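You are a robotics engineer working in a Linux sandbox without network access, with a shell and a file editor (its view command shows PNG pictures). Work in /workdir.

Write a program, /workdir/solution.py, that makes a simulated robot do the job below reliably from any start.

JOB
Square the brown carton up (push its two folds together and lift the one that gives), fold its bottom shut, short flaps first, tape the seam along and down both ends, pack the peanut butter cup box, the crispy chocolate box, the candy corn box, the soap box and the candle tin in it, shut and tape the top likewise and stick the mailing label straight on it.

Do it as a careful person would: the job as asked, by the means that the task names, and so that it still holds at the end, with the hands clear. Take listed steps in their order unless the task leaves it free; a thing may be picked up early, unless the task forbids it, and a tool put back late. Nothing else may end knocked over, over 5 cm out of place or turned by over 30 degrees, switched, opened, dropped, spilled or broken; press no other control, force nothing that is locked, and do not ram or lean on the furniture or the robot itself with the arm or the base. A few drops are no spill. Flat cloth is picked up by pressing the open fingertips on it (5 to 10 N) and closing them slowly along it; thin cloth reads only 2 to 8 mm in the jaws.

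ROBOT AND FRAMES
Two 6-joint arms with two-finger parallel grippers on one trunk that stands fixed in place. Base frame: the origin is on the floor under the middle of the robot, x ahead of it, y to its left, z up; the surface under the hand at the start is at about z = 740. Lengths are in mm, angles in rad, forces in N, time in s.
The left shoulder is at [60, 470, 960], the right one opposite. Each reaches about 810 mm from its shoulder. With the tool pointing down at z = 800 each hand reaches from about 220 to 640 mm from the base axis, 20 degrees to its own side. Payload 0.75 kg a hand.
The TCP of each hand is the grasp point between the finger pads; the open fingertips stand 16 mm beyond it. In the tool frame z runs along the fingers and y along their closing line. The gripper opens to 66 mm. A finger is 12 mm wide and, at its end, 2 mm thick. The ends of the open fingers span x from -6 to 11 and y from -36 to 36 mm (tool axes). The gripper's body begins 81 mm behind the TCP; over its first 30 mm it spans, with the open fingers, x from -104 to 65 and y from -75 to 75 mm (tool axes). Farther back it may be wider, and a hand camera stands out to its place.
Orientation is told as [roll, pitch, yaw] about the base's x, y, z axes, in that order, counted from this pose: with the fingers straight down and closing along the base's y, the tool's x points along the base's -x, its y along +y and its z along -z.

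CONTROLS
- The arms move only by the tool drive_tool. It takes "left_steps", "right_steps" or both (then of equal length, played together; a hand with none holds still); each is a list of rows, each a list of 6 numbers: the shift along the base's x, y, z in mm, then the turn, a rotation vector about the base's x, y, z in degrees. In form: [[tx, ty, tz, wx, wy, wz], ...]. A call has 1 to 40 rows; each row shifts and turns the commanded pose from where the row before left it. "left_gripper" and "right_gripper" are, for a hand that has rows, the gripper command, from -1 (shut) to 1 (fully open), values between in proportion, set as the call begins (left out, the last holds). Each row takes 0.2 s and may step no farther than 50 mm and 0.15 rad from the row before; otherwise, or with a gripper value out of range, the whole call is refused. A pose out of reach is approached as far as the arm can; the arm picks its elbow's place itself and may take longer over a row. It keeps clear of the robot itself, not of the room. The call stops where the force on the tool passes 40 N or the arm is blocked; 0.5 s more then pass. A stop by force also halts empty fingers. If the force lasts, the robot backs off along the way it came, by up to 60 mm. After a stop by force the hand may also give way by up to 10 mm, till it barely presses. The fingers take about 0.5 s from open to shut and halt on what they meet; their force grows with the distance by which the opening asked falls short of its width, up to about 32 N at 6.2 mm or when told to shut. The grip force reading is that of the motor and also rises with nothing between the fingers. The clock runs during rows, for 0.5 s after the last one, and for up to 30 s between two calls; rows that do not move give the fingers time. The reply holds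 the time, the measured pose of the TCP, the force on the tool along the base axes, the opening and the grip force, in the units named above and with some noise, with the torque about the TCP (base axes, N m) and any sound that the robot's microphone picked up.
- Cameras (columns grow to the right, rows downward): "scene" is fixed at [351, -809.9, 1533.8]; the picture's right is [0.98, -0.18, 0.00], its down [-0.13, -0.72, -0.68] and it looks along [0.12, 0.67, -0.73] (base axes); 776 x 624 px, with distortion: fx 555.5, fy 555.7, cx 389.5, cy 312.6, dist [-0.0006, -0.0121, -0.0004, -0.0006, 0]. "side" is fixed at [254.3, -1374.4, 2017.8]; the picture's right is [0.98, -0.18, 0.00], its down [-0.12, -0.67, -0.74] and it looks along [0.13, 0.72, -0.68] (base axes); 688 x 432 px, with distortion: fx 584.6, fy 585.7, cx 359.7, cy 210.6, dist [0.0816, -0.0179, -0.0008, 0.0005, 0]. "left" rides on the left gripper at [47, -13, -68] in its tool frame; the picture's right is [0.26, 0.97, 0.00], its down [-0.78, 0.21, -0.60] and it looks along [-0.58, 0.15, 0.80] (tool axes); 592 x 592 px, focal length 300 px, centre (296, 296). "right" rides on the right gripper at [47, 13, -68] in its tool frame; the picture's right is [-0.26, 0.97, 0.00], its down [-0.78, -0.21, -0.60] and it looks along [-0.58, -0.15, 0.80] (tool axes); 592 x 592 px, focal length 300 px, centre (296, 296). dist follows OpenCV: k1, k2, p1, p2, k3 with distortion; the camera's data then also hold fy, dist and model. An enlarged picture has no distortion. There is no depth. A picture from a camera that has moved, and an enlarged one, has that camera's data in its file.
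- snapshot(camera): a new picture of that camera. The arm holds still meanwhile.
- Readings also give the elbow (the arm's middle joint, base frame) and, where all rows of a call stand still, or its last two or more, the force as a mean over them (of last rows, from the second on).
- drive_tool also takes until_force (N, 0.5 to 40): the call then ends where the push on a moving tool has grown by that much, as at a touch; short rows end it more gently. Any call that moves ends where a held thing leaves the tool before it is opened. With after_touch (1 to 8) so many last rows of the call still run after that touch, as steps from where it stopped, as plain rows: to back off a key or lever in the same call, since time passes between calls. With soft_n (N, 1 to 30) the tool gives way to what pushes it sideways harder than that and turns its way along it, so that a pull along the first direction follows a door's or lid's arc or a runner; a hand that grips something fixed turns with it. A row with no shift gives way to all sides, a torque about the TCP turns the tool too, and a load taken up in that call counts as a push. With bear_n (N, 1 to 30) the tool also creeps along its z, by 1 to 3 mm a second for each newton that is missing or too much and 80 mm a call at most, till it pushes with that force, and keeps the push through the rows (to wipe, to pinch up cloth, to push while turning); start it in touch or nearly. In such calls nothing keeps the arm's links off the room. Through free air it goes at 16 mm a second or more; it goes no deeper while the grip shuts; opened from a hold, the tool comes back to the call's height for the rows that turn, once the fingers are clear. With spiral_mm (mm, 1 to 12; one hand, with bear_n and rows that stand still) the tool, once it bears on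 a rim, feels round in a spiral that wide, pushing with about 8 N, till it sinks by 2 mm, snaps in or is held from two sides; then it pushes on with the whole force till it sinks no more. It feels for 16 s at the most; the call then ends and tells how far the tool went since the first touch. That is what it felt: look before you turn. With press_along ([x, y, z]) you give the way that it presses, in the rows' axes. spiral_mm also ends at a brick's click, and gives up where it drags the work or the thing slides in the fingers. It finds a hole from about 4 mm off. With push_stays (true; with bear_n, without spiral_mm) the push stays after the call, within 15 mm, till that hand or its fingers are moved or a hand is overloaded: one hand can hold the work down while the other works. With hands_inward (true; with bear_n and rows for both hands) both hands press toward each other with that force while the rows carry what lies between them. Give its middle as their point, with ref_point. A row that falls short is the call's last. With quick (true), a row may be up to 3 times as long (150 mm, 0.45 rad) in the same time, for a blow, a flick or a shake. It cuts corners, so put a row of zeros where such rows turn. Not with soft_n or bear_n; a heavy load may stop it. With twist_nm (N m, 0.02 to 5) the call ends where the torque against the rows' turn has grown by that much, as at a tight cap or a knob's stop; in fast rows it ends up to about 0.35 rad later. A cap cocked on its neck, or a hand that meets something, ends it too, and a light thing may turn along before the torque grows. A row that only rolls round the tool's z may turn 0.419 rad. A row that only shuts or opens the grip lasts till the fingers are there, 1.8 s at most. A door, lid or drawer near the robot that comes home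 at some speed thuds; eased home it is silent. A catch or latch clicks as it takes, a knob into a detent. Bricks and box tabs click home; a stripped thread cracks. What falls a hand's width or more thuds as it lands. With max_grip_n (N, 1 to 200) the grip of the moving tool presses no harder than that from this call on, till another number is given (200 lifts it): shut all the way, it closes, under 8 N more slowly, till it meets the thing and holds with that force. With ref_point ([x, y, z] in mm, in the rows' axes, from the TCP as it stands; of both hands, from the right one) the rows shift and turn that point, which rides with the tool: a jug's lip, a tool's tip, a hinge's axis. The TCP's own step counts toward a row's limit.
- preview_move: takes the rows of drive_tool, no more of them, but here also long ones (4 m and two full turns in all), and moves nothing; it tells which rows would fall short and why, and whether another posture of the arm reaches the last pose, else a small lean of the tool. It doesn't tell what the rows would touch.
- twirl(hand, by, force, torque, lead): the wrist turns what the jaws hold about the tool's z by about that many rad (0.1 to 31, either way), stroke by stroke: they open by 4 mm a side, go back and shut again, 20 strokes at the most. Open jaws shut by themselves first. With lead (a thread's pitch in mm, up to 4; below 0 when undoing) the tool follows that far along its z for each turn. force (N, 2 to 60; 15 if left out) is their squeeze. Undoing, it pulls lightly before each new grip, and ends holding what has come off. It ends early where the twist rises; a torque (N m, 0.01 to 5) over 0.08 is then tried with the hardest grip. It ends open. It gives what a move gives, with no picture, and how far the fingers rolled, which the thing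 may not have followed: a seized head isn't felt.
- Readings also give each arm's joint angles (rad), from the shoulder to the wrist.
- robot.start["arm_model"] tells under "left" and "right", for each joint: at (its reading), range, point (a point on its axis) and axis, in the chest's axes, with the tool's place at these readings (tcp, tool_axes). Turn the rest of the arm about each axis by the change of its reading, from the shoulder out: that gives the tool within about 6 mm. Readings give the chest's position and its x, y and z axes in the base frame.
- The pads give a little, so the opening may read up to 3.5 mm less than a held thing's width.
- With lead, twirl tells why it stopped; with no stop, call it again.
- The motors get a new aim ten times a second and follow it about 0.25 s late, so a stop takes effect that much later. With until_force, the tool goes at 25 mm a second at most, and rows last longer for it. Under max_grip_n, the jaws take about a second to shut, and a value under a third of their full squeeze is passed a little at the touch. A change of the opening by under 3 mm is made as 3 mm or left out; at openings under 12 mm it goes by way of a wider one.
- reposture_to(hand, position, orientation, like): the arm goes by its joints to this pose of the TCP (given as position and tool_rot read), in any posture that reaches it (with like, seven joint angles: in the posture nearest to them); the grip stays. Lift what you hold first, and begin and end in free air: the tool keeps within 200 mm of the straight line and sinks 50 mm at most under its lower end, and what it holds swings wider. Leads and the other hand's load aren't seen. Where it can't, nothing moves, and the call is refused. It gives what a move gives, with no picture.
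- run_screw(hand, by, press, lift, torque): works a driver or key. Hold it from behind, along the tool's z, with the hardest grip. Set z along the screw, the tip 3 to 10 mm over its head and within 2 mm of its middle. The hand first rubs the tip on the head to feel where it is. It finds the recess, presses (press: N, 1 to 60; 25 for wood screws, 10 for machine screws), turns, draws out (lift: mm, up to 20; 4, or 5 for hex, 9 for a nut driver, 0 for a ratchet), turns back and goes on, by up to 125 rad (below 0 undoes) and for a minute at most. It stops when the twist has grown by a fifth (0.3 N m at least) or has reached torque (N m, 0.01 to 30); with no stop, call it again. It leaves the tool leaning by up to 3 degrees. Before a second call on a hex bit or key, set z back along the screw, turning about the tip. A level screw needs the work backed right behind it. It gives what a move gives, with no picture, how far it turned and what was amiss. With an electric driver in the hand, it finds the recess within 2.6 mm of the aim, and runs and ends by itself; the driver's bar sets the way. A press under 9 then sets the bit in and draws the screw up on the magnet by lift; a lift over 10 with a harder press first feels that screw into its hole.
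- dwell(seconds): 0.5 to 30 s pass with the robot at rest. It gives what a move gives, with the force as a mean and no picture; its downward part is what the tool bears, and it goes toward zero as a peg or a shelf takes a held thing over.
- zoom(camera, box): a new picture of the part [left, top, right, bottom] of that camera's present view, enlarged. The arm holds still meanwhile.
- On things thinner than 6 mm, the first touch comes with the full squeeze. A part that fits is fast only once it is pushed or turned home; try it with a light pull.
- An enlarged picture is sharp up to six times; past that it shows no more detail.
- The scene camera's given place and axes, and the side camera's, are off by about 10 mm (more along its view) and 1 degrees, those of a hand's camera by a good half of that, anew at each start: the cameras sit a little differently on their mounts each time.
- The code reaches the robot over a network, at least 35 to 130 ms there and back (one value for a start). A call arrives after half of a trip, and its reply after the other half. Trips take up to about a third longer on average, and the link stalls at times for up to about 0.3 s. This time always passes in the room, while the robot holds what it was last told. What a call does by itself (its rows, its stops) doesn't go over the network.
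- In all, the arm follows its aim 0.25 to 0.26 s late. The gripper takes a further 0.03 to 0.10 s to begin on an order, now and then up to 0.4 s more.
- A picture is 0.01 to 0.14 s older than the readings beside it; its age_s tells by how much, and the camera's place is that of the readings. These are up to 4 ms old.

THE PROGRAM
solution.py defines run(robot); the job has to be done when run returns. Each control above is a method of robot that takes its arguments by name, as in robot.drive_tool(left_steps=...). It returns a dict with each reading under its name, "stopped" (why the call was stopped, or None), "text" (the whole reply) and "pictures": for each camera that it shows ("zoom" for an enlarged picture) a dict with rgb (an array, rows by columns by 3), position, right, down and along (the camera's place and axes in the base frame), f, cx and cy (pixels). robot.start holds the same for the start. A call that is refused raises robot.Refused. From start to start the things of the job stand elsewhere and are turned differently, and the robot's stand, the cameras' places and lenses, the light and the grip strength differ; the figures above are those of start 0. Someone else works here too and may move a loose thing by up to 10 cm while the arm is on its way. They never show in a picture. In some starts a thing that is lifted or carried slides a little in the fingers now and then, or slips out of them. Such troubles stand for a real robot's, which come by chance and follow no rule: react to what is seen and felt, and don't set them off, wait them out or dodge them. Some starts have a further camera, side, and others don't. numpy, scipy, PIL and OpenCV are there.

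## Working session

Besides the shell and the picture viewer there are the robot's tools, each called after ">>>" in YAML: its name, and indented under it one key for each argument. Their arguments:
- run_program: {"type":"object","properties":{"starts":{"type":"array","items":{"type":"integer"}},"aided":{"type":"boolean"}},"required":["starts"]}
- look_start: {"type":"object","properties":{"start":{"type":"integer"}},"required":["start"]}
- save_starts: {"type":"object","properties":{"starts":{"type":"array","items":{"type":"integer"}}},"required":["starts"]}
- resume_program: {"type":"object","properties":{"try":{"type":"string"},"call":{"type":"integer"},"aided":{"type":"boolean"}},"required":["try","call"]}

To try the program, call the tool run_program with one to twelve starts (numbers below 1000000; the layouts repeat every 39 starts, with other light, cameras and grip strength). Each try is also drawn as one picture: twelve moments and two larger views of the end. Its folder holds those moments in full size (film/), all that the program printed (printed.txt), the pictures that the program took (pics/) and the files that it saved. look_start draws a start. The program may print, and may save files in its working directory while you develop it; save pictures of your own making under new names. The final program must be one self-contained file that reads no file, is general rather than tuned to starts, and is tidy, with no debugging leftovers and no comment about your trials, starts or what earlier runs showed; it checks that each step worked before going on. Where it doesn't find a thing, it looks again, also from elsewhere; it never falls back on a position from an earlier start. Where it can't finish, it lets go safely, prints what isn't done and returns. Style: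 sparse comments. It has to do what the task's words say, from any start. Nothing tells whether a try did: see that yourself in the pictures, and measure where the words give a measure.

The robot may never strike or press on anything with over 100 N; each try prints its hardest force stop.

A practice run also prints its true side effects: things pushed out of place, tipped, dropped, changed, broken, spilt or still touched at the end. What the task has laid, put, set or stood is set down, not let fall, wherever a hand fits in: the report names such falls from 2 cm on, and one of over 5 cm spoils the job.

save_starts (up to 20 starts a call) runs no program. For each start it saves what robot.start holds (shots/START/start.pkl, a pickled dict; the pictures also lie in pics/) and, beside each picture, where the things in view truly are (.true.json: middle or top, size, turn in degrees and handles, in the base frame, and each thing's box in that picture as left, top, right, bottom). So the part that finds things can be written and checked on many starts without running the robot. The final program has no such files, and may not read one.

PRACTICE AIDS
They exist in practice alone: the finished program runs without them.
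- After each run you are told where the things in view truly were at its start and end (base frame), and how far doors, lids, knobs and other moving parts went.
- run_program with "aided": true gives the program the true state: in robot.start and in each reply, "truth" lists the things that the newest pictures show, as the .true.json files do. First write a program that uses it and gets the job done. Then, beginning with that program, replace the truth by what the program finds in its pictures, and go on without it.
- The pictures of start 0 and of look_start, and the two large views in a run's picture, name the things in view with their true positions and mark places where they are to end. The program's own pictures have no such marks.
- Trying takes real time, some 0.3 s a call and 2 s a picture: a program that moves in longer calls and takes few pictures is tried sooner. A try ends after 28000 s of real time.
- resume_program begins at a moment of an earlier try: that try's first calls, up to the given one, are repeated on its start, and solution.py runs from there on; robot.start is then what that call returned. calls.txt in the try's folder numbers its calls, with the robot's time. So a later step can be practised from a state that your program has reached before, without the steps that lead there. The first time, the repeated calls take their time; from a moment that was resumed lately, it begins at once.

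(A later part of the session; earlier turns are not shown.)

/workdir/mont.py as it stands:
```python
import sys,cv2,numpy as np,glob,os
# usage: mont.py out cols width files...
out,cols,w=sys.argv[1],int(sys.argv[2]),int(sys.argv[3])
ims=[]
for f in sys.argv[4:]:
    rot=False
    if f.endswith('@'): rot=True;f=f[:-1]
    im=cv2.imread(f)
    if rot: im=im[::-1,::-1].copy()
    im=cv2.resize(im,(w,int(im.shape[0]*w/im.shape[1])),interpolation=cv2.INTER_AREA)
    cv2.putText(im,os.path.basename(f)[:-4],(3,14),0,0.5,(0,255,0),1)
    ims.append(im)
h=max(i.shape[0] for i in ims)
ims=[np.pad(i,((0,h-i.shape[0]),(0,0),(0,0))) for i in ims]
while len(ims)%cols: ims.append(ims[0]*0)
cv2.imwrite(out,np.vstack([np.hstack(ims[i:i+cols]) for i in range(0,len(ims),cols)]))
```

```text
truly, at the end (base frame, mm): brown carton middle [437.0, 62.0, 792.0], turned -30.0 degrees; peanut butter cup box middle [343.0, -32.0, 761.0], turned 152.0 degrees; brown carton inside top [393.0, -13.0, 748.0], turned -30.0 degrees; crispy chocolate box middle [374.0, 37.0, 760.0], turned 151.0 degrees; candy corn box middle [377.0, 40.0, 788.0], turned 152.0 degrees; soap box middle [317.0, -11.0, 790.0], turned 151.0 degrees; candle tin middle [380.0, -43.0, 793.0], turned -29.0 degrees; mailing label middle [380.0, -50.0, 845.0], turned 60.0 degrees; brown carton back top flap middle [377.0, -54.0, 843.0], turned to 90.2 degrees (shut 90.0, open 0.0); brown carton left top flap middle [329.0, 25.0, 839.0], turned to 89.9 degrees (shut 90.0, open 0.0); brown carton front top flap middle [415.0, 24.0, 843.0], turned to 90.2 degrees (shut 90.0, open 0.0); brown carton back wall middle [356.0, -92.0, 792.0], turned to 92.2 degrees (shut 90.0, open 0.0); brown carton right top flap middle [464.0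, -55.0, 837.0], turned to 93.2 degrees (shut 90.0, open 0.0); brown carton left wall middle [290.0, 45.0, 792.0], turned to 87.8 degrees (shut 90.0, open 0.0); brown carton right wall middle [502.0, -76.0, 792.0], turned to 87.8 degrees (shut 90.0, open 0.0); brown carton left bottom flap middle [329.0, 25.0, 745.0], turned to 89.7 degrees (shut 90.0, open 0.0)
truly, parts that move: brown carton back wall turns from 90 (shut) to 0 (open) degrees: 178 at the start, 45 to 178 on the way, 92.2 at the end; brown carton back bottom flap turns from 90 (shut) to 0 (open) degrees: 0 at the start, 0 to 90.4 on the way, 90 at the end; brown carton right wall turns from 90 (shut) to 0 (open) degrees: 2 at the start, 2 to 135 on the way, 87.8 at the end; brown carton front bottom flap turns from 90 (shut) to 0 (open) degrees: 0 at the start, 0 to 90.4 on the way, 90 at the end; brown carton back top flap turns from 90 (shut) to 0 (open) degrees: 0 at the start, 0 to 90.3 on the way, 90.2 at the end; brown carton left wall turns from 90 (shut) to 0 (open) degrees: 2 at the start, 2 to 135 on the way, 87.8 at the end; brown carton left bottom flap turns from 90 (shut) to 0 (open) degrees: 0 at the start, -0.5 to 155.3 on the way, 89.7 at the end; brown carton right top flap turns from 90 (shut) to 0 (open) degrees: -0 at the start, -0.3 to 154.1 on the way, 93.2 at the end
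The label is 0.0 degrees off straight.
The job is done.

start 284: the program ran to its end; ended at 1229 s after 645 calls; force stops 0; side effects: none; picture: runs/143_start284/film.png
truly, at the start (base frame, mm): brown carton middle [485.0, 77.0, 742.0], turned -88.0 degrees; peanut butter cup box middle [612.0, 384.0, 760.0], turned -25.0 degrees; brown carton inside top [440.0, 75.0, 828.0], turned -88.0 degrees; crispy chocolate box middle [573.0, 300.0, 759.0], turned -23.0 degrees; candy corn box middle [489.0, 441.0, 761.0], turned -28.0 degrees; soap box middle [455.0, 355.0, 761.0], turned -25.0 degrees; candle tin middle [386.0, 428.0, 764.0], turned -115.0 degrees; mailing label middle [449.0, -497.0, 821.0], turned -93.0 degrees; brown carton back bottom flap middle [398.0, -97.0, 752.0], turned to 0.0 degrees (shut 90.0, open 0.0); brown carton right bottom flap middle [403.0, -132.0, 745.0], turned to -0.0 degrees (shut 90.0, open 0.0); brown carton front bottom flap middle [391.0, 73.0, 742.0], turned to 0.0 degrees (shut 90.0, open 0.0); brown carton back wall middle [492.0, -93.0, 752.0], turned to 178.0 degrees (shut 90.0, open 0.0); brown carton left bottom flap middle [394.0, 108.0, 749.0], turned to 0.0 degrees (shut 90.0, open 0.0); brown carton right wall middle [493.0, -128.0, 745.0], turned to 2.0 degrees (shut 90.0, open 0.0); brown carton left wall middle [484.0, 112.0, 749.0], turned to 2.0 degrees (shut 90.0, open 0.0); brown carton back top flap middle [586.0, -89.0, 752.0], turned to 0.0 degrees (shut 90.0, open 0.0)
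truly, at the end (base frame, mm): brown carton middle [438.0, 51.0, 792.0], turned -32.0 degrees; peanut butter cup box middle [351.0, -43.0, 761.0], turned -31.0 degrees; brown carton inside top [392.0, -23.0, 748.0], turned -32.0 degrees; crispy chocolate box middle [382.0, 28.0, 760.0], turned -30.0 degrees; candle tin middle [385.0, -55.0, 791.0], turned -138.0 degrees; mailing label middle [376.0, -62.0, 845.0], turned 58.0 degrees; brown carton left top flap middle [329.0, 18.0, 839.0], turned to 89.9 degrees (shut 90.0, open 0.0); brown carton back top flap middle [375.0, -63.0, 843.0], turned to 90.1 degrees (shut 90.0, open 0.0); brown carton front top flap middle [415.0, 14.0, 843.0], turned to 90.1 degrees (shut 90.0, open 0.0); brown carton back wall middle [352.0, -100.0, 792.0], turned to 92.2 degrees (shut 90.0, open 0.0); brown carton right top flap middle [461.0, -67.0, 836.0], turned to 93.7 degrees (shut 90.0, open 0.0); brown carton left wall middle [291.0, 39.0, 792.0], turned to 87.8 degrees (shut 90.0, open 0.0); brown carton right wall middle [499.0, -88.0, 792.0], turned to 87.8 degrees (shut 90.0, open 0.0); brown carton left bottom flap middle [329.0, 18.0, 745.0], turned to 89.7 degrees (shut 90.0, open 0.0); brown carton back bottom flap middle [375.0, -63.0, 742.0], turned to 90.0 degrees (shut 90.0, open 0.0); brown carton front bottom flap middle [415.0, 14.0, 742.0], turned to 90.0 degrees (shut 90.0, open 0.0)
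truly, parts that move: brown carton back bottom flap turns from 90 (shut) to 0 (open) degrees: 0 at the start, 0 to 90.5 on the way, 90 at the end; brown carton right bottom flap turns from 90 (shut) to 0 (open) degrees: -0 at the start, -0.7 to 155.9 on the way, 90.7 at the end; brown carton front bottom flap turns from 90 (shut) to 0 (open) degrees: 0 at the start, 0 to 90.5 on the way, 90 at the end; brown carton back wall turns from 90 (shut) to 0 (open) degrees: 178 at the start, 45 to 178 on the way, 92.2 at the end; brown carton left bottom flap turns from 90 (shut) to 0 (open) degrees: 0 at the start, -0.7 to 154.6 on the way, 89.7 at the end; brown carton right wall turns from 90 (shut) to 0 (open) degrees: 2 at the start, 2 to 135 on the way, 87.8 at the end; brown carton left wall turns from 90 (shut) to 0 (open) degrees: 2 at the start, 2 to 135 on the way, 87.8 at the end; brown carton back top flap turns from 90 (shut) to 0 (open) degrees: 0 at the start, 0 to 90.3 on the way, 90.1 at the end
Trying to tape the top: the roller has left its track
The label is 0.0 degrees off straight.
The job is done.

start 286: the program ran to its end; ended at 1153 s after 585 calls; force stops 0; side effects: none; picture: runs/143_start286/film.png
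truly, at the start (base frame, mm): brown carton middle [471.0, 28.0, 742.0], turned -100.0 degrees; peanut butter cup box middle [692.0, 447.0, 760.0], turned 12.0 degrees; brown carton inside top [427.0, 36.0, 829.0], turned -100.0 degrees; crispy chocolate box middle [711.0, 356.0, 759.0], turned 14.0 degrees; candy corn box middle [560.0, 419.0, 761.0], turned 9.0 degrees; soap box middle [584.0, 329.0, 761.0], turned 12.0 degrees; candle tin middle [485.0, 347.0, 764.0], turned -78.0 degrees; mailing label middle [476.0, -486.0, 821.0], turned -82.0 degrees; brown carton back bottom flap middle [351.0, -124.0, 752.0], turned to 0.0 degrees (shut 90.0, open 0.0); brown carton front bottom flap middle [379.0, 44.0, 742.0], turned to 0.0 degrees (shut 90.0, open 0.0); brown carton right bottom flap middle [349.0, -159.0, 745.0], turned to -0.0 degrees (shut 90.0, open 0.0); brown carton back wall middle [443.0, -139.0, 752.0], turned to 178.0 degrees (shut 90.0, open 0.0); brown carton left bottom flap middle [388.0, 78.0, 749.0], turned to 0.0 degrees (shut 90.0, open 0.0); brown carton right wall middle [437.0, -174.0, 745.0], turned to 2.0 degrees (shut 90.0, open 0.0); brown carton left wall middle [477.0, 63.0, 749.0], turned to 2.0 degrees (shut 90.0, open 0.0); treat board middle [609.0, 383.0, 743.0], turned -78.0 degrees
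truly, at the end (base frame, mm): brown carton middle [437.0, 59.0, 792.0], turned -31.0 degrees; peanut butter cup box middle [352.0, -35.0, 761.0], turned -30.0 degrees; brown carton inside top [392.0, -15.0, 748.0], turned -31.0 degrees; crispy chocolate box middle [377.0, 38.0, 760.0], turned -31.0 degrees; candy corn box middle [378.0, 39.0, 788.0], turned -30.0 degrees; soap box middle [326.0, -9.0, 792.0], turned -29.0 degrees; candle tin middle [384.0, -45.0, 791.0], turned -92.0 degrees; mailing label middle [378.0, -52.0, 845.0], turned 59.0 degrees; brown carton back top flap middle [375.0, -56.0, 843.0], turned to 90.2 degrees (shut 90.0, open 0.0); brown carton left top flap middle [328.0, 25.0, 839.0], turned to 89.9 degrees (shut 90.0, open 0.0); brown carton front top flap middle [414.0, 22.0, 843.0], turned to 90.2 degrees (shut 90.0, open 0.0); brown carton back wall middle [353.0, -93.0, 792.0], turned to 92.2 degrees (shut 90.0, open 0.0); brown carton right top flap middle [462.0, -58.0, 837.0], turned to 93.0 degrees (shut 90.0, open 0.0); brown carton left wall middle [290.0, 46.0, 792.0], turned to 87.8 degrees (shut 90.0, open 0.0); brown carton right wall middle [499.0, -79.0, 792.0], turned to 87.8 degrees (shut 90.0, open 0.0); brown carton left bottom flap middle [328.0, 25.0, 745.0], turned to 89.7 degrees (shut 90.0, open 0.0)
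truly, parts that move: brown carton back bottom flap turns from 90 (shut) to 0 (open) degrees: 0 at the start, 0 to 90.5 on the way, 90 at the end; brown carton front bottom flap turns from 90 (shut) to 0 (open) degrees: 0 at the start, 0 to 90.5 on the way, 90 at the end; brown carton right bottom flap turns from 90 (shut) to 0 (open) degrees: -0 at the start, -0.5 to 156.8 on the way, 91 at the end; brown carton back wall turns from 90 (shut) to 0 (open) degrees: 178 at the start, 45 to 178 on the way, 92.2 at the end; brown carton left bottom flap turns from 90 (shut) to 0 (open) degrees: 0 at the start, -0.5 to 156.5 on the way, 89.7 at the end; brown carton right wall turns from 90 (shut) to 0 (open) degrees: 2 at the start, 2 to 135 on the way, 87.8 at the end; brown carton left wall turns from 90 (shut) to 0 (open) degrees: 2 at the start, 2 to 135 on the way, 87.8 at the end; brown carton back top flap turns from 90 (shut) to 0 (open) degrees: -0.1 at the start, -0.3 to 90.3 on the way, 90.2 at the end
The label is 0.7 degrees off straight.
The job is done.

start 287: the program ran to its end; ended at 1065 s after 555 calls; force stops 0; side effects: none; picture: runs/143_start287/film.png
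truly, at the start (base frame, mm): brown carton middle [387.0, 50.0, 742.0], turned -81.0 degrees; peanut butter cup box middle [363.0, 371.0, 760.0], turned 170.0 degrees; brown carton inside top [343.0, 42.0, 828.0], turned -81.0 degrees; crispy chocolate box middle [379.0, 462.0, 759.0], turned 172.0 degrees; candy corn box middle [496.0, 347.0, 761.0], turned 167.0 degrees; soap box middle [507.0, 439.0, 761.0], turned 170.0 degrees; candle tin middle [592.0, 385.0, 764.0], turned 80.0 degrees; mailing label middle [462.0, -483.0, 821.0], turned -95.0 degrees; brown carton back bottom flap middle [323.0, -133.0, 752.0], turned to 0.0 degrees (shut 90.0, open 0.0); brown carton back wall middle [415.0, -118.0, 752.0], turned to 178.0 degrees (shut 90.0, open 0.0); brown carton front bottom flap middle [295.0, 34.0, 742.0], turned to 0.0 degrees (shut 90.0, open 0.0); brown carton left bottom flap middle [293.0, 69.0, 749.0], turned to 0.0 degrees (shut 90.0, open 0.0); brown carton left wall middle [382.0, 84.0, 749.0], turned to 2.0 degrees (shut 90.0, open 0.0); brown carton right wall middle [421.0, -153.0, 745.0], turned to 2.0 degrees (shut 90.0, open 0.0); brown carton back top flap middle [508.0, -102.0, 752.0], turned to 0.0 degrees (shut 90.0, open 0.0); brown carton front top flap middle [480.0, 65.0, 742.0], turned to 0.0 degrees (shut 90.0, open 0.0)
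truly, at the end (base frame, mm): brown carton middle [437.0, 54.0, 792.0], turned -31.0 degrees; peanut butter cup box middle [346.0, -35.0, 761.0], turned 151.0 degrees; brown carton inside top [392.0, -20.0, 748.0], turned -31.0 degrees; crispy chocolate box middle [383.0, 27.0, 760.0], turned 149.0 degrees; candy corn box middle [379.0, 33.0, 788.0], turned 150.0 degrees; soap box middle [317.0, -17.0, 790.0], turned 151.0 degrees; candle tin middle [379.0, -49.0, 793.0], turned 59.0 degrees; mailing label middle [380.0, -59.0, 845.0], turned 59.0 degrees; brown carton back top flap middle [375.0, -61.0, 843.0], turned to 90.2 degrees (shut 90.0, open 0.0); brown carton left top flap middle [328.0, 20.0, 839.0], turned to 89.9 degrees (shut 90.0, open 0.0); brown carton front top flap middle [415.0, 17.0, 843.0], turned to 90.2 degrees (shut 90.0, open 0.0); brown carton back wall middle [353.0, -98.0, 792.0], turned to 92.2 degrees (shut 90.0, open 0.0); brown carton right top flap middle [462.0, -63.0, 835.0], turned to 94.9 degrees (shut 90.0, open 0.0); brown carton left wall middle [290.0, 41.0, 792.0], turned to 87.8 degrees (shut 90.0, open 0.0); brown carton right wall middle [499.0, -84.0, 792.0], turned to 87.8 degrees (shut 90.0, open 0.0); brown carton left bottom flap middle [328.0, 20.0, 745.0], turned to 89.7 degrees (shut 90.0, open 0.0)
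truly, parts that move: brown carton back bottom flap turns from 90 (shut) to 0 (open) degrees: 0 at the start, 0 to 90.5 on the way, 90 at the end; brown carton back wall turns from 90 (shut) to 0 (open) degrees: 178 at the start, 45 to 178 on the way, 92.2 at the end; brown carton front bottom flap turns from 90 (shut) to 0 (open) degrees: 0 at the start, 0 to 90.5 on the way, 90 at the end; brown carton left bottom flap turns from 90 (shut) to 0 (open) degrees: 0 at the start, -0.8 to 155.9 on the way, 89.7 at the end; brown carton left wall turns from 90 (shut) to 0 (open) degrees: 2 at the start, 2 to 135 on the way, 87.8 at the end; brown carton right wall turns from 90 (shut) to 0 (open) degrees: 2 at the start, 2 to 135 on the way, 87.8 at the end; brown carton back top flap turns from 90 (shut) to 0 (open) degrees: 0 at the start, 0 to 90.3 on the way, 90.2 at the end; brown carton front top flap turns from 90 (shut) to 0 (open) degrees: 0 at the start, 0 to 90.3 on the way, 90.2 at the end
The label is 0.3 degrees off straight.
The job is done.
```

```bash
cd /workdir && cmp solution.py v/final_v8.py && ls runs/143_start263 runs/143_start263/film && tail -n 130 runs/143_start263/calls.txt | cut -c1-170 | head -70
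```

```text
runs/143_start263:
calls.txt
film
film.png
pics
printed.txt
solution.py

runs/143_start263/film:
00_0s.png
01_60s.png
02_91s.png
03_134s.png
04_208s.png
05_274s.png
06_378s.png
07_470s.png
08_661s.png
09_915s.png
10_1015s.png
11_1176s.png
510 953.6 s drive_tool
511 954.4 s drive_tool
512 955.7 s drive_tool
513 958.3 s drive_tool
514 959.5 s drive_tool
515 960.9 s drive_tool
516 963.9 s drive_tool
517 965.0 s dwell
518 965.0 s snapshot
519 965.1 s snapshot
520 970.1 s drive_tool
521 971.2 s dwell
522 971.3 s snapshot
523 974.2 s drive_tool
524 975.3 s dwell
525 975.4 s snapshot
526 980.3 s drive_tool
527 981.3 s dwell
528 981.4 s snapshot
529 986.3 s drive_tool
530 987.4 s drive_tool
531 988.6 s drive_tool
532 990.2 s drive_tool
533 991.4 s drive_tool
534 992.2 s drive_tool
535 993.0 s drive_tool
536 998.4 s drive_tool
537 999.4 s dwell
538 999.5 s snapshot
539 999.6 s snapshot
540 1004.9 s drive_tool
541 1006.0 s dwell
542 1006.1 s snapshot
543 1009.1 s drive_tool
544 1010.1 s dwell
545 1010.2 s snapshot
546 1015.1 s drive_tool
547 1016.2 s dwell
548 1016.3 s snapshot
549 1021.6 s drive_tool
550 1022.8 s drive_tool
551 1024.0 s drive_tool
552 1025.6 s drive_tool
553 1026.8 s drive_tool
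554 1027.5 s drive_tool
555 1028.3 s drive_tool
556 1033.8 s drive_tool
557 1034.9 s dwell
558 1035.0 s snapshot
559 1035.1 s snapshot
560 1040.4 s drive_tool
561 1041.5 s dwell
562 1041.5 s snapshot
563 1044.5 s drive_tool
564 1045.6 s dwell
565 1045.7 s snapshot
566 1050.7 s drive_tool
567 1051.7 s dwell
568 1051.8 s snapshot
569 1057.0 s drive_tool
570 1058.2 s drive_tool
571 1059.3 s drive_tool
572 1060.9 s drive_tool
573 1062.1 s drive_tool
574 1062.9 s drive_tool
575 1063.7 s drive_tool
576 1069.1 s drive_tool
577 1070.2 s dwell
578 1070.2 s snapshot
579 1070.3 s snapshot
```

View /workdir/runs/143_start263/film.png

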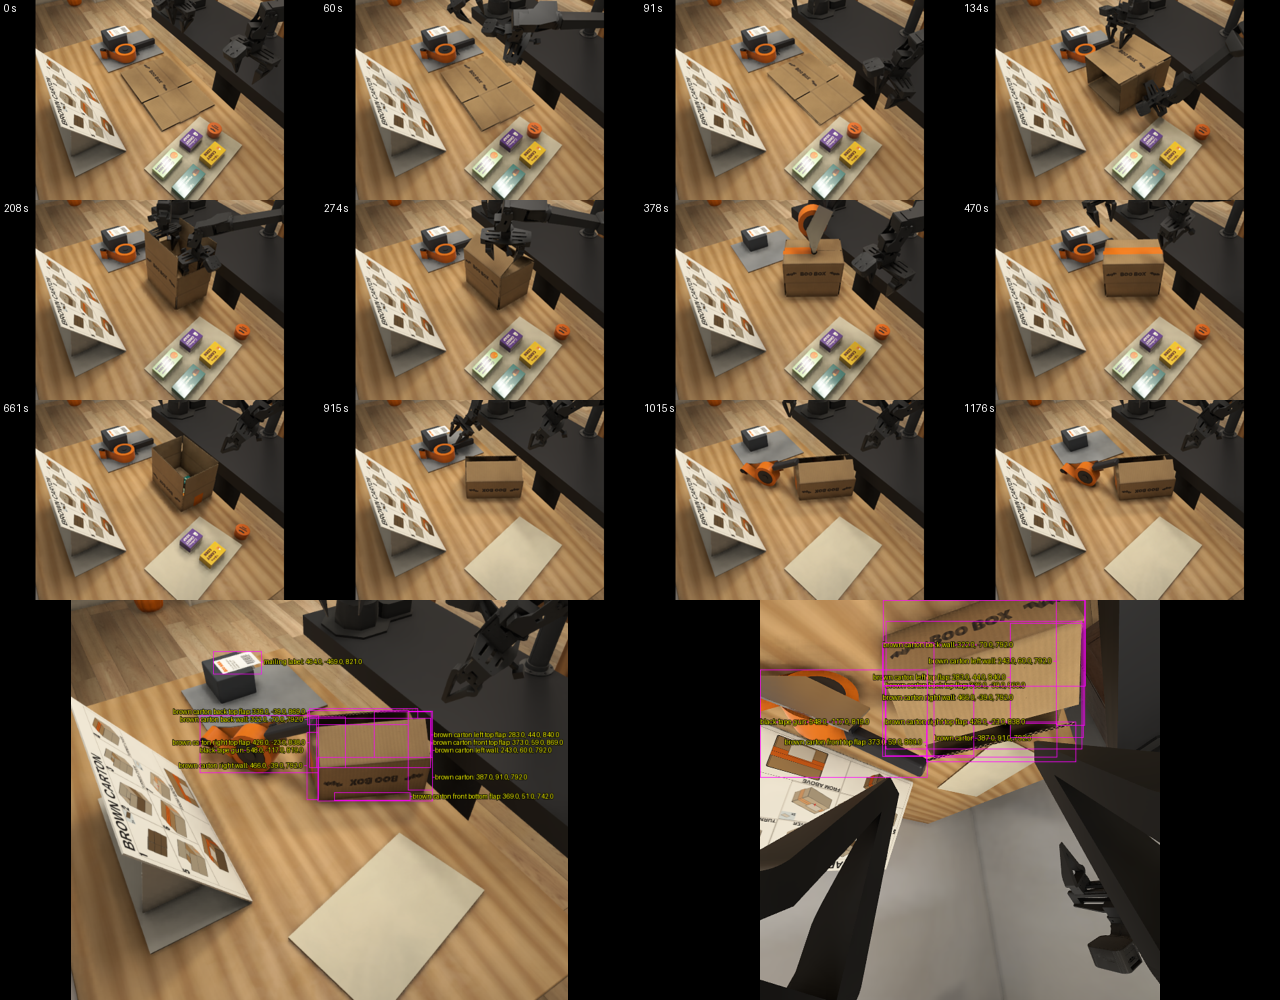

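```bash
cd /workdir && sed -n 285,472p src/f_job.py
```

```text
        short, first = self.carton.angles['short', 'left'], by_hand(lambda h: min(self.carton.angles['long', h], 60))
        self.expect_flaps('long', 53, 53)
        self.expected.angles['short', 'left'] = 90
        angles = steps(first['right'], 90, 5)
        if first['right'] < 42:
            self.approach({'left': bracing(box, rim, short, 22), 'right': long('right', first['right'], out=28)},
                          left_gripper=1, right_gripper=-1)
            down = [bracing(box, rim, angle) for angle in steps(short, 97, 8)]
            self.move({'left': down + [bracing(box, rim, 97, gap=1)]}, speed=8)
            self.move({'left': [bracing(box, rim, 97, gap=1, side=balance(angle)) for angle in angles],
                       'right': [long('right', angle) for angle in angles]}, speed=8)
            free = bracing(box, rim, 88, 4)
            self.move({'left': [free, free + 90 * box.t + 35 * Z], 'right': long('right', 90, press=4)}, speed=15)
            self.rise(['left'])
        else:
            self.approach({'right': long('right', first['right'], out=28)}, right_gripper=-1)
            self.move({'right': [long('right', angle, press=angle / 22) for angle in angles]}, speed=8)
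        self.approach({'left': long('left', first['left'], out=28)}, left_gripper=-1)
        angles = steps(first['left'], 90, 5)
        self.move({'left': [long('left', angle) for angle in angles],
                   'right': [long('right', 90, press=4, side=0.6 * balance(angle)) for angle in angles]}, speed=8)
        self.hold_long_flaps(t)

    def hold_long_flaps(self, t):
        box, rim = self.box, self.rim
        self.move(by_hand(lambda h: on_long_flap(h, box, rim, 90, press=2, t=t)))
        self.wait(10)
        self.move(both(lambda h, angle: on_long_flap(h, box, rim, angle, 6, t=t), steps(90, 40, 10)))
        self.inspect()

    # ------------------------------------------------------------ taping

    def spot_gun(self):
        self.bench.gun = found(self.look(['right']), gun_model(), self.bench.gun, 130, 45, 'tape gun')
        return self.bench.gun

    def reach_for_gun(self):
        """Comes down over the handle, looking from two heights; tells whether it can be taken where it lies."""
        if self.attempt:
            self.bench.gun = self.seek('right', 'tape gun', gun_model(), self.bench.gun, 90, 180)
        if self.bench.room_to_take(self.bench.gun, self.gun_home):
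            self.swing({'right': Grasp().lying(self.bench.gun, 150)}, right_gripper=1)
            gun = self.spot_gun()
            for _ in range(3):
                if self.bench.room_to_take(gun, self.gun_home):
                    self.move({'right': Grasp().lying(gun, 60)})
                    self.settle(['right'])
                    if gun.near(gun := self.spot_gun(), 8, 4):
                        return True
        return False

    def slide_gun_home(self):
        """Takes the gun's handle from straight above and draws it back to its place, the head sliding."""
        self.rise(['right'])
        self.approach({'right': on_handle(self.bench.gun, 225, 75)}, right_gripper=1)
        gun, home = self.spot_gun(), self.gun_home
        back = easiest(lambda back: 4 - self.bench.off_feeder(on_handle(gun, back)), range(225, 280, 10))
        self.move({'right': [on_handle(gun, back, 75), on_handle(gun, back)]}, speed=8, right_gripper=0.5)
        self.grip(['right'], 0, 5, max_grip_n=200)
        way = [on_handle(gun.toward(home, share), back, 10) for share in (0, 0.5, 1)]
        self.move({'right': way + [on_handle(home, back, 2)]}, speed=6, turn=2)
        self.bench.gun = home
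        self.grip(['right'], 50, 3)
        self.rise(['right'])

    def take_gun(self):
        if not self.reach_for_gun():
            self.slide_gun_home()
            if not self.reach_for_gun():
                raise Trouble('there is no room to take the tape gun')
        right, plain, gun = self.arms['right'], Grasp(), self.bench.gun
        self.move({'right': plain.lying(gun, 40)}, speed=12, right_gripper=0.5)
        self.move({'right': plain.lying(gun, 10)}, speed=8)
        self.settle(['right'])
        self.move({'right': plain.lying(gun)}, speed=4)
        self.grip(['right'], 0, 5, max_grip_n=200)
        if not 17 < right.opening < 31:
            raise Trouble('the handle of the tape gun is not in the hand')
        self.grasp = Grasp(4)
        right.loads = self.grasp.loads
        self.move({'right': [plain.lying(gun, above) for above in (25, 60, 100, 150)]}, speed=10)

    def return_gun(self):
        right, grasp, plain, home, top = self.arms['right'], self.grasp, Grasp(), self.gun_home, self.rim + SKIN
        t, z = self.box.local(right.goal.at(grasp.roller))[1:]
        seated = right.point is not TIP
        if seated:
            way = [(t + 12 * np.sign(t), z + 18, np.interp(t, [-136, 136], [-10, 35]))]
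            self.move({'right': grasp.rolling(self.box, *way[0])}, speed=6)
            self.withdraw('left')
            if t > -110:
                way += [(t + 20, top + 40, 25), (0, top + 50, 20), (-110, top + 50, 10)]
            self.move({'right': [grasp.rolling(self.box, *point) for point in way]}, speed=20, turn=4)
        right.point = TIP
        self.swing({'right': plain.lying(home, 180 if seated else 260)}, 4, 40)
        self.move({'right': [plain.lying(home, above) for above in (180, 130, 85, 50)]}, speed=15)
        self.settle(['right'])
        self.move({'right': [plain.lying(home, above) for above in (25, 2)]}, speed=5)
        right.loads, self.grasp, self.bench.gun = [], None, home
        self.move({'right': right.goal})
        self.grip(['right'], 52, 4)
        self.move({'right': [plain.lying(home, above) for above in (30, 70, 120)]}, speed=15)

    def hold_gun(self, twist):
        right = self.arms['right']
        self.grasp = Grasp(self.grasp.pivot, self.grasp.slide, twist)
        right.point, right.loads = self.grasp.roller, self.grasp.loads

    def roll(self, points, force=ZERO, steer=()):
        """Rolls the gun through the points, the left hand pushing against it; the opening tells how far it twists."""
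        left, right = self.arms.values()
        self.move({'left': Pose(left.goal.p, left.goal.R, left.goal.F * Z - 0.7 * force[1] * self.box.t),
                   'right': [self.grasp.rolling(self.box, *point, force) for point in points]}, speed=5, turn=1.6)
        if right.error[2] > 14:
            raise Trouble('the roller has left its track')
        self.hold_gun(4.3 * np.clip(right.opening - self.snug, 0, 2.2) * np.sign(130 - points[-1][0]))
        self.correct('right', [self.box.n, *steer], 0.5)

    def lay(self, track, inward, force, steer=()):
        """The tape rips off the roll every 20 mm; where that is not heard, the gun goes on a little, harder."""
        ahead = vec(*cross(X, inward)[1:], 0)
        for *point, rips in track:
            for nudge in range(3):
                self.roll([point + 2 * nudge * ahead], (force + 1.3 * nudge) * inward, steer)
                if self.heard.count('rip') >= rips:
                    break

    def face_wall(self, point, side):
        t, z, lean = point[:3]
        self.move({'right': self.grasp.rolling(self.box, t + 11 * side, z, lean)}, speed=10, turn=3)
        self.settle(['right'], 3)

    def run_tape(self):
        box, rim, right = self.box, self.rim, self.arms['right']
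        top = rim + SKIN
        first_end, seam, second_end = tape_track(top)
        self.swing({'right': self.grasp.rolling(box, -175, max(top - 30, 875), 0),
                    'left': watching('left', box.at(0, -130, top), box.yaw + 75, 290, top + 190)}, 4, 40)
        views = self.look()
        self.grasp, self.snug = grasp_in(views, views[1].tool), right.opening
        self.hold_gun(0)
        self.approach({'left': straddling(box, rim, 56)})
        self.move({'left': straddling(box, rim, 0, 10)}, speed=7)
        self.expect_flaps('long', 90, 90)

        t, z, lean = first_end[0][:3]
        self.face_wall(first_end[0], -1)
        self.roll([(t - 3, z, lean)], steer=[Z])
        self.heard = ''
        self.lay(first_end, Y, 5, [Z])
        z = seam[0][1]
        self.hold_gun(0)
        self.roll([(-139, top - 6, -1), (-139, z + 12, 5)])
        self.roll([(-108, z + 10, 4)], steer=[box.t])
        right.trim, self.heard = right.trim * (1, 1, 0), ''
        self.lay(seam[:3], -Z, 9)
        if 'rip' not in self.heard:
            raise Trouble('no tape comes off the roll')
        self.withdraw('left')
        self.lay(seam[3:], -Z, 11)
        self.roll([(116, z + 8, 36), (148, z + 8, 36)])

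        t, z, lean = second_end[0][:3]
        self.face_wall(second_end[0], 1)
        self.approach({'left': steadying(box, rim, 14)})
        self.move({'left': steadying(box, rim, 0, 10)}, speed=6)
        self.roll([(t + 3, z, lean)], steer=[Z])
        self.heard = ''
        self.lay(second_end[:1], -Y, 5, [Z])
        self.roll([(t + 9, z, lean), (t + 7, *second_end[1][1:3])])
        self.lay(second_end[1:], -Y, 5, [Z])
        self.heard = ''
        for lean in (36, 32, 28):
            if 'snap' not in self.heard:
                self.roll([(t, top - 43, lean)], -5 * Y, [Z])

    def tape(self):
        self.twist(self.bench.spot_for_taping(self.box, self.rim), 12, 3)
        self.take_gun()
        self.run_tape()
        self.return_gun()
        views, top = self.inspect(), self.rim + SKIN
        self.swing(by_hand(lambda h: facing_end(h, self.box, top)))
        bare = bare_spots(views + self.look(), self.box, top)
        if bare > (self.attempt > 1):
            raise Trouble('the tape does not cover the seam and both ends')
        if bare:
            print('One spot along the seam or its ends still shows no tape.')
```

```bash
cd /workdir && sed -n 495,512p runs/143_start263/calls.txt; cat dev/rec.py | head -30; ls runs/143_start263/pics | awk -F_ '$1>=520 && $1<=570' | grep png | tr '\n' ' '; sed -n 622,711p src/f_job.py
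```

```text
495 933.3 s drive_tool
496 934.7 s drive_tool
497 936.2 s drive_tool
498 937.8 s drive_tool
499 938.6 s drive_tool
500 939.4 s drive_tool
501 942.6 s drive_tool
502 943.4 s reposture_to
503 944.2 s reposture_to
504 945.3 s dwell
505 945.4 s snapshot
506 945.5 s snapshot
507 950.3 s drive_tool
508 951.9 s drive_tool
509 952.8 s drive_tool
510 953.6 s drive_tool
511 954.4 s drive_tool
512 955.7 s drive_tool
"""rec.py RUN first last [l|r]: tip and error in the carton's axes"""
import sys,pickle; sys.path.insert(0,'/workdir/dev')
from sol import *
import glob
np.set_printoptions(precision=1, suppress=True, linewidth=220)
def load(run):
    f=open(glob.glob(f'/workdir/runs/{run}/rec.pkl')[0],'rb'); R=[]
    while True:
        try: R.append(pickle.load(f))
        except EOFError: return R
if __name__=='__main__':
    lo,hi=map(int,sys.argv[2:4])
    for r in load(sys.argv[1]):
        if lo<=r['n']<=hi and r['h'][0] in ''.join(sys.argv[4:5] or 'lr'):
            b=Place(*r['box']); I=lambda v:np.round(v).astype(int)
            print(r['n'],r['h'][0],r['where'].split('/')[-1],I(b.local(r['goal'])),'e',(r['tip']-r['goal'])@b.R,'r%.0f'%np.degrees(norm(to_rotvec(r['R']@r['GR'].T))),'F',I(r['F']@b.R),'read',I(np.array(r['force'])@b.R),'o%.0f'%r['opening'],*([(r['q']*100).round().astype(int)] if 'q' in sys.argv[5:] else []),r['heard'] or '')
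527_left.png 528_right.png 531_right.png 535_right.png 553_left.png 554_right.png 567_left.png 568_right.png         stuck = self.find_stuck_label()
        self.swing({'left': patting(stuck, self.rim + SKIN, 38, 50)}, left_gripper=0.3)
        for along in (38, 0, -38):
            self.pat(stuck, along)
        crooked = abs(wrap(self.find_stuck_label().yaw - self.box.yaw, 90))
        print(f'The label is {crooked:.1f} degrees off straight.')
        self.finished.add('label')

    def pat(self, spot, along):
        top = self.rim + SKIN
        self.move({'left': [raised('left', self.arms['left'].goal, top + 20), patting(spot, top, along, 20)]}, speed=12)
        self.move({'left': patting(spot, top, along, 0, 6)}, speed=7)

    # ------------------------------------------------------------ the steps

    def let_go(self):
        """Puts down what the hands hold, and takes them clear of the carton."""
        left, right = self.arms.values()
        if self.grasp and right.opening > 17:
            self.return_gun()
        if self.held and abs(left.opening - self.held.width) < 5:
            self.rise(['left'])
            self.put_down()
        if self.grasp:
            self.bench.gun = Place(*right.tip[:2], self.gun_home.yaw).moved(100)
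        if self.held:
            self.bench.treats[self.held] = Place(*left.tip[:2], 0)
        self.grasp = self.held = None
        for arm in self.arms.values():
            arm.loads, arm.point, arm.trim = [], TIP, ZERO
        self.move(by_hand(lambda h: self.arms[h].goal.back(0)))
        for h, arm in self.arms.items():
            self.grip([h], arm.opening + 10, 3)
        self.move(by_hand(lambda h: self.arms[h].goal.back(25) + 10 * Z), speed=8)
        self.grip(HANDS, 66, 3)
        self.rise()

    def goals(self):
        """What is to be done, in its order; whether it is done; and the action that does it."""
        stage, angles = SHAPES.index(self.carton.shape), self.carton.angles

        def folded(shape, kind, left, right):
            bent = angles[kind, 'left'] > left and angles[kind, 'right'] > right
            return stage > SHAPES.index(shape) or self.carton.shape == shape and bent
        return [('find the things', self.bench is not None, self.survey),
                ('square the carton up', self.carton.slant > 80, self.square_up),
                ('stand it bottom up', stage >= 2, self.tip_up),
                ("fold the bottom's short flaps", folded('bottom up', 'short', 87, 87), self.fold_short_flaps),
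                ("fold the bottom's long flaps", folded('bottom up', 'long', 42, 42), self.fold_long_flaps),
                ('tape the bottom', 'bottom up' in self.finished, self.tape),
                ('lay the carton on its side', stage >= 3, self.tip_over),
                ('stand it upright', stage == 4, self.tip_up),
                *[(f'pack the {t.name}', t in self.finished, functools.partial(self.pack, t)) for t in TREATS],
                ("fold the top's short flaps", folded('upright', 'short', 40, 87), self.fold_short_flaps),
                ("fold the top's long flaps", folded('upright', 'long', 42, 42), self.fold_long_flaps_over_contents),
                ('tape the top', 'upright' in self.finished, self.tape),
                ('lay the label on it', 'label laid' in self.finished, self.lay_label),
                ('press the label down', 'label' in self.finished, self.press_label)]

    def recover(self):
        for _ in range(6):
            with contextlib.suppress(Trouble):
                self.let_go()
                if self.bench:
                    self.inspect()
                return True
        return False

    def work_on(self, name, action):
        """Tells whether the work can go on afterwards."""
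        try:
            action()
        except Trouble as trouble:
            print(f'Trying to {name}: {trouble}')
            return self.recover()
        return True

    def work(self):
        tries = collections.Counter()
        while left := [(name, action) for name, done, action in self.goals() if not done]:
            name, action = left[0]
            self.attempt = tries[name]
            tries[name] += 1
            if self.attempt == 7 or not self.work_on(name, action):
                return [name for name, _ in left]


def run(robot):
    undone = Job(robot).work()
    print('Not done: ' + ', '.join(undone) + '.' if undone else 'The job is done.')
```

```bash
cd /workdir; sed -n 60,180p src/b_rig.py; grep -n "class Grasp" -A48 src/*.py | cut -d- -f3- | head -70
```

```text
    def row(self, goal):
        q = self.true.inverse(goal + self.trim, self.q)
        self.lead = np.where(np.abs(q - self.q) > 0.0015, np.sign(q - self.q), self.lead)
        self.goal, self.q = goal, q
        command = self.command(goal, q)
        row = np.r_[command.p - self.sent.p, np.degrees(to_rotvec(command.R @ self.sent.R.T))]
        row /= max(1, norm(row[:3]) / 49.5, norm(row[3:]) / 8.5)
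        row = np.r_[row[:3].round(1), row[3:].round(2)]
        self.sent = Pose(self.sent.p + row[:3], from_rotvec(np.radians(row[3:])) @ self.sent.R)
        return row.tolist()

    def between(self, a, b, share):
        R = from_rotvec(to_rotvec(b.R @ a.R.T) * share) @ a.R
        start = a.at(self.point)
        return placed(start + (b.at(self.point) - start) * share, R, a.F + (b.F - a.F) * share, self.point)


def by_hand(make):
    return {h: make(h) for h in HANDS}


class Rig:
    def __init__(self, robot):
        self.robot = robot
        self.arms = by_hand(lambda h: Arm(h, robot.start))
        self.heard = ''

    def call(self, control, **arguments):
        try:
            reply = getattr(self.robot, control)(**arguments)
        except self.robot.Refused as refusal:
            self.halt(refusal)
        if control != 'snapshot':
            for arm in self.arms.values():
                arm.read(reply)
                arm.adrift |= 'out of reach' in reply['text']
            self.heard += reply.get('heard') or ''
        return reply

    def halt(self, reason):
        for arm in self.arms.values():
            arm.restart()
        raise Trouble(str(reason))

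    def drive(self, paths, **options):
        rows = {h + '_steps': [self.arms[h].row(goal) for goal in path] for h, path in paths.items()}
        if stopped := self.call('drive_tool', **rows, **options)['stopped']:
            self.halt(stopped)

    def move(self, ways, speed=28, turn=6, **options):
        """Straight lines through the poses given for each hand; speed and turn are per row."""
        ways = {h: [self.arms[h].goal] + (way if isinstance(way, list) else [way]) for h, way in ways.items()}
        paths = {h: [] for h in ways}
        for i in range(1, max(map(len, ways.values()))):
            legs = {h: (way[min(i, len(way)) - 1], way[min(i, len(way) - 1)]) for h, way in ways.items()}
            count = int(np.ceil(max(max(norm(b.p - a.p) / speed, norm(b.F - a.F) / 2.5, 0.1,
                                        np.degrees(norm(to_rotvec(b.R @ a.R.T))) / turn) for a, b in legs.values())))
            for h, leg in legs.items():
                paths[h] += [self.arms[h].between(*leg, (k + 1) / count) for k in range(count)]
        for h, path in paths.items():
            self.arms[h].check(path)
        for i in range(0, max(map(len, paths.values())), 40):
            self.drive({h: path[i:i + 40] for h, path in paths.items()}, **options)

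    def swing(self, goals, turn=7.5, arch=0, **options):
        """A move by the joints into the usual wrist posture, lifted where the fingertips would dip."""
        turns = {h: self.arms[h].true.inverse(goal) - self.arms[h].q for h, goal in goals.items()}
        shares = steps(0, 1, 0.08 / (np.abs(list(turns.values())).max() + 1e-6))[1:]

        def on_way(h, share):
            arm = self.arms[h]
            pose = arm.true.forward(arm.q + share * turns[h])
            dip = min(arm.goal.at(TIP)[2], goals[h].at(TIP)[2]) - pose.at(TIP)[2]
            return pose + (max(0, dip) + arch * sin(180 * share)) * Z
        for h in goals:
            self.arms[h].trim = ZERO
        self.move({h: [on_way(h, share) for share in shares] for h in goals}, 42, turn, **options)

    def reposture(self, hand, goal):
        """A move by the robot's own planner; after it, the commanded pose is known exactly."""
        arm = self.arms[hand]
        q = arm.true.inverse(goal)
        arm.lead, arm.trim = np.zeros(6), ZERO
        command = arm.command(goal, q)
        position, angles = command.p.round(1), Rotation.from_matrix(command.R @ DOWN).as_euler('xyz').round(4)
        reply = self.call('reposture_to', hand=hand, position=position.tolist(), orientation=angles.tolist(),
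                          like=np.insert(q - arm.true.offsets, 2, 0).round(3).tolist())
        if reply['stopped']:
            self.halt(reply['stopped'])
        arm.goal, arm.q, arm.adrift = goal, arm.true.inverse(goal, arm.angles), False
        arm.sent = Pose(position, Rotation.from_euler('xyz', angles).as_matrix() @ DOWN)

    def correct(self, hand, axes=np.eye(3), gain=0.7):
        """Takes a part of the present error along the given axes into the coming rows."""
        arm, axes = self.arms[hand], np.reshape(axes, (-1, 3))
        arm.trim = np.clip(arm.trim + gain * axes.T @ (axes @ arm.error), -20, 20)

    def settle(self, hands, tolerance=2.0, axes=np.eye(3)):
        for _ in range(3):
            off = [h for h in hands if norm(np.reshape(axes, (-1, 3)) @ self.arms[h].error) > tolerance]
            if not off:
                return
            for h in off:
                self.correct(h, axes)
            self.drive({h: [self.arms[h].goal] for h in off})

    def ease(self, hand, most):
        """Raises the hand by the millimetre while it bears harder than that on what is under it."""
        arm = self.arms[hand]
        for _ in range(4):
            if arm.force[2] > most:
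                arm.trim = arm.trim + Z
                self.drive({hand: [arm.goal]})

    def grip(self, hands, opening, rows=2, **options):
        orders = {h + '_gripper': min(1.0, opening / 33 - 1) for h in hands}
        self.drive({h: [self.arms[h].goal] * rows for h in hands}, **orders, **options)

    def wait(self, seconds):
        self.call('dwell', seconds=seconds)
src/d_paths.py:181:class Grasp:
    """Where the tape gun is in the right hand: its roller and its axes, in tool axes."""
    ON_HANDLE = Pose(vec(-184, 33, -9), rot(Y, -38) @ DOWN @ rot(Z, 180))

    def __init__(self, pivot=0, slide=ZERO, twist=0):
        self.pivot, self.slide = pivot, slide
        self.R = rot(Y, -pivot) @ self.ON_HANDLE.R.T @ rot(Z, twist)
        self.roller = slide - self.R @ self.ON_HANDLE.p
        self.loads = [(-4.5 * Z, self.roller + self.R @ vec(-112, 45, 0))]

    def gun(self, tool):
        return tool @ Pose(self.roller, self.R)

    def rolling(self, box, t, z, lean, force=ZERO):
        """The roller in the seam's plane, the handle leaning ahead."""
        gun = rot(X, -lean) @ np.column_stack([-Z, -Y, -X])
        return box.tip((0, t, z), gun @ self.R.T, force, self.roller)

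    def lying(self, gun, above=0):
        """The gun on its side; the hand is canted round the handle, which keeps the wrist from straightening."""
        def make(cant, lift=0):
            handle = self.ON_HANDLE.p
            return gun.tip(handle + (GUN_Z + lift) * Z, rot(X, -cant) @ self.R.T, point=self.roller + self.R @ handle)
        cant = easiest(lambda cant: 3.52 - inverse('right', make(cant))[3] % (2 * np.pi), range(0, 18, 2))
        return make(cant + 0.15 * min(above, 180), above + 0.3 * cant)


def on_handle(gun, back, above=0):
    return gun.tip((-back, 33, GUN_Z - 18 + above), DOWN)


def holding(treat, base, R, lean):
    """On a treat whose underside has its middle at base."""
    return placed(base + R @ vec(-treat.offset, 0, treat.height - 16), R @ leaning(0, lean))


def picking(treat, place, level, turn):
    """The pose that takes the treat, and its lean; that is more than the treat's own where it lies far off."""
    inward = bearing(SHOULDER['left'] - place.at())
    heading = inward + wrap(place.yaw - inward, 180) * (treat.length > treat.width)

    def make(lean):
        yaw = 120 + wrap(heading - 120, 180) + turn if lean == treat.lean else heading
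        return holding(treat, place.at(z=level), rot(Z, yaw), lean)
    leans = [treat.lean, *range(13, 54, 4)]
    lean = easiest(lambda lean: strain('left', make(lean)) + (-8 if lean == treat.lean else 8), leans)
    return make(lean), lean
```

```bash
cd /workdir && P=runs/143_start263/pics; ls $P | grep png | awk -F_ '$1>=540 && $1<=620' | tr '\n' ' '; python3 mont.py v/a.png 3 480 $(ls $P/*.png | awk -F/ '{split($NF,a,"_"); if (a[1]>=553 && a[1]<=590) print}' | head -6)
```

```text
553_left.png 554_right.png 567_left.png 568_right.png 571_right.png 574_right.png 577_right.png 587_left.png 588_right.png 591_right.png 594_right.png 598_right.png 608_left.png 609_right.png 612_right.png 615_right.png 618_right.png 
```

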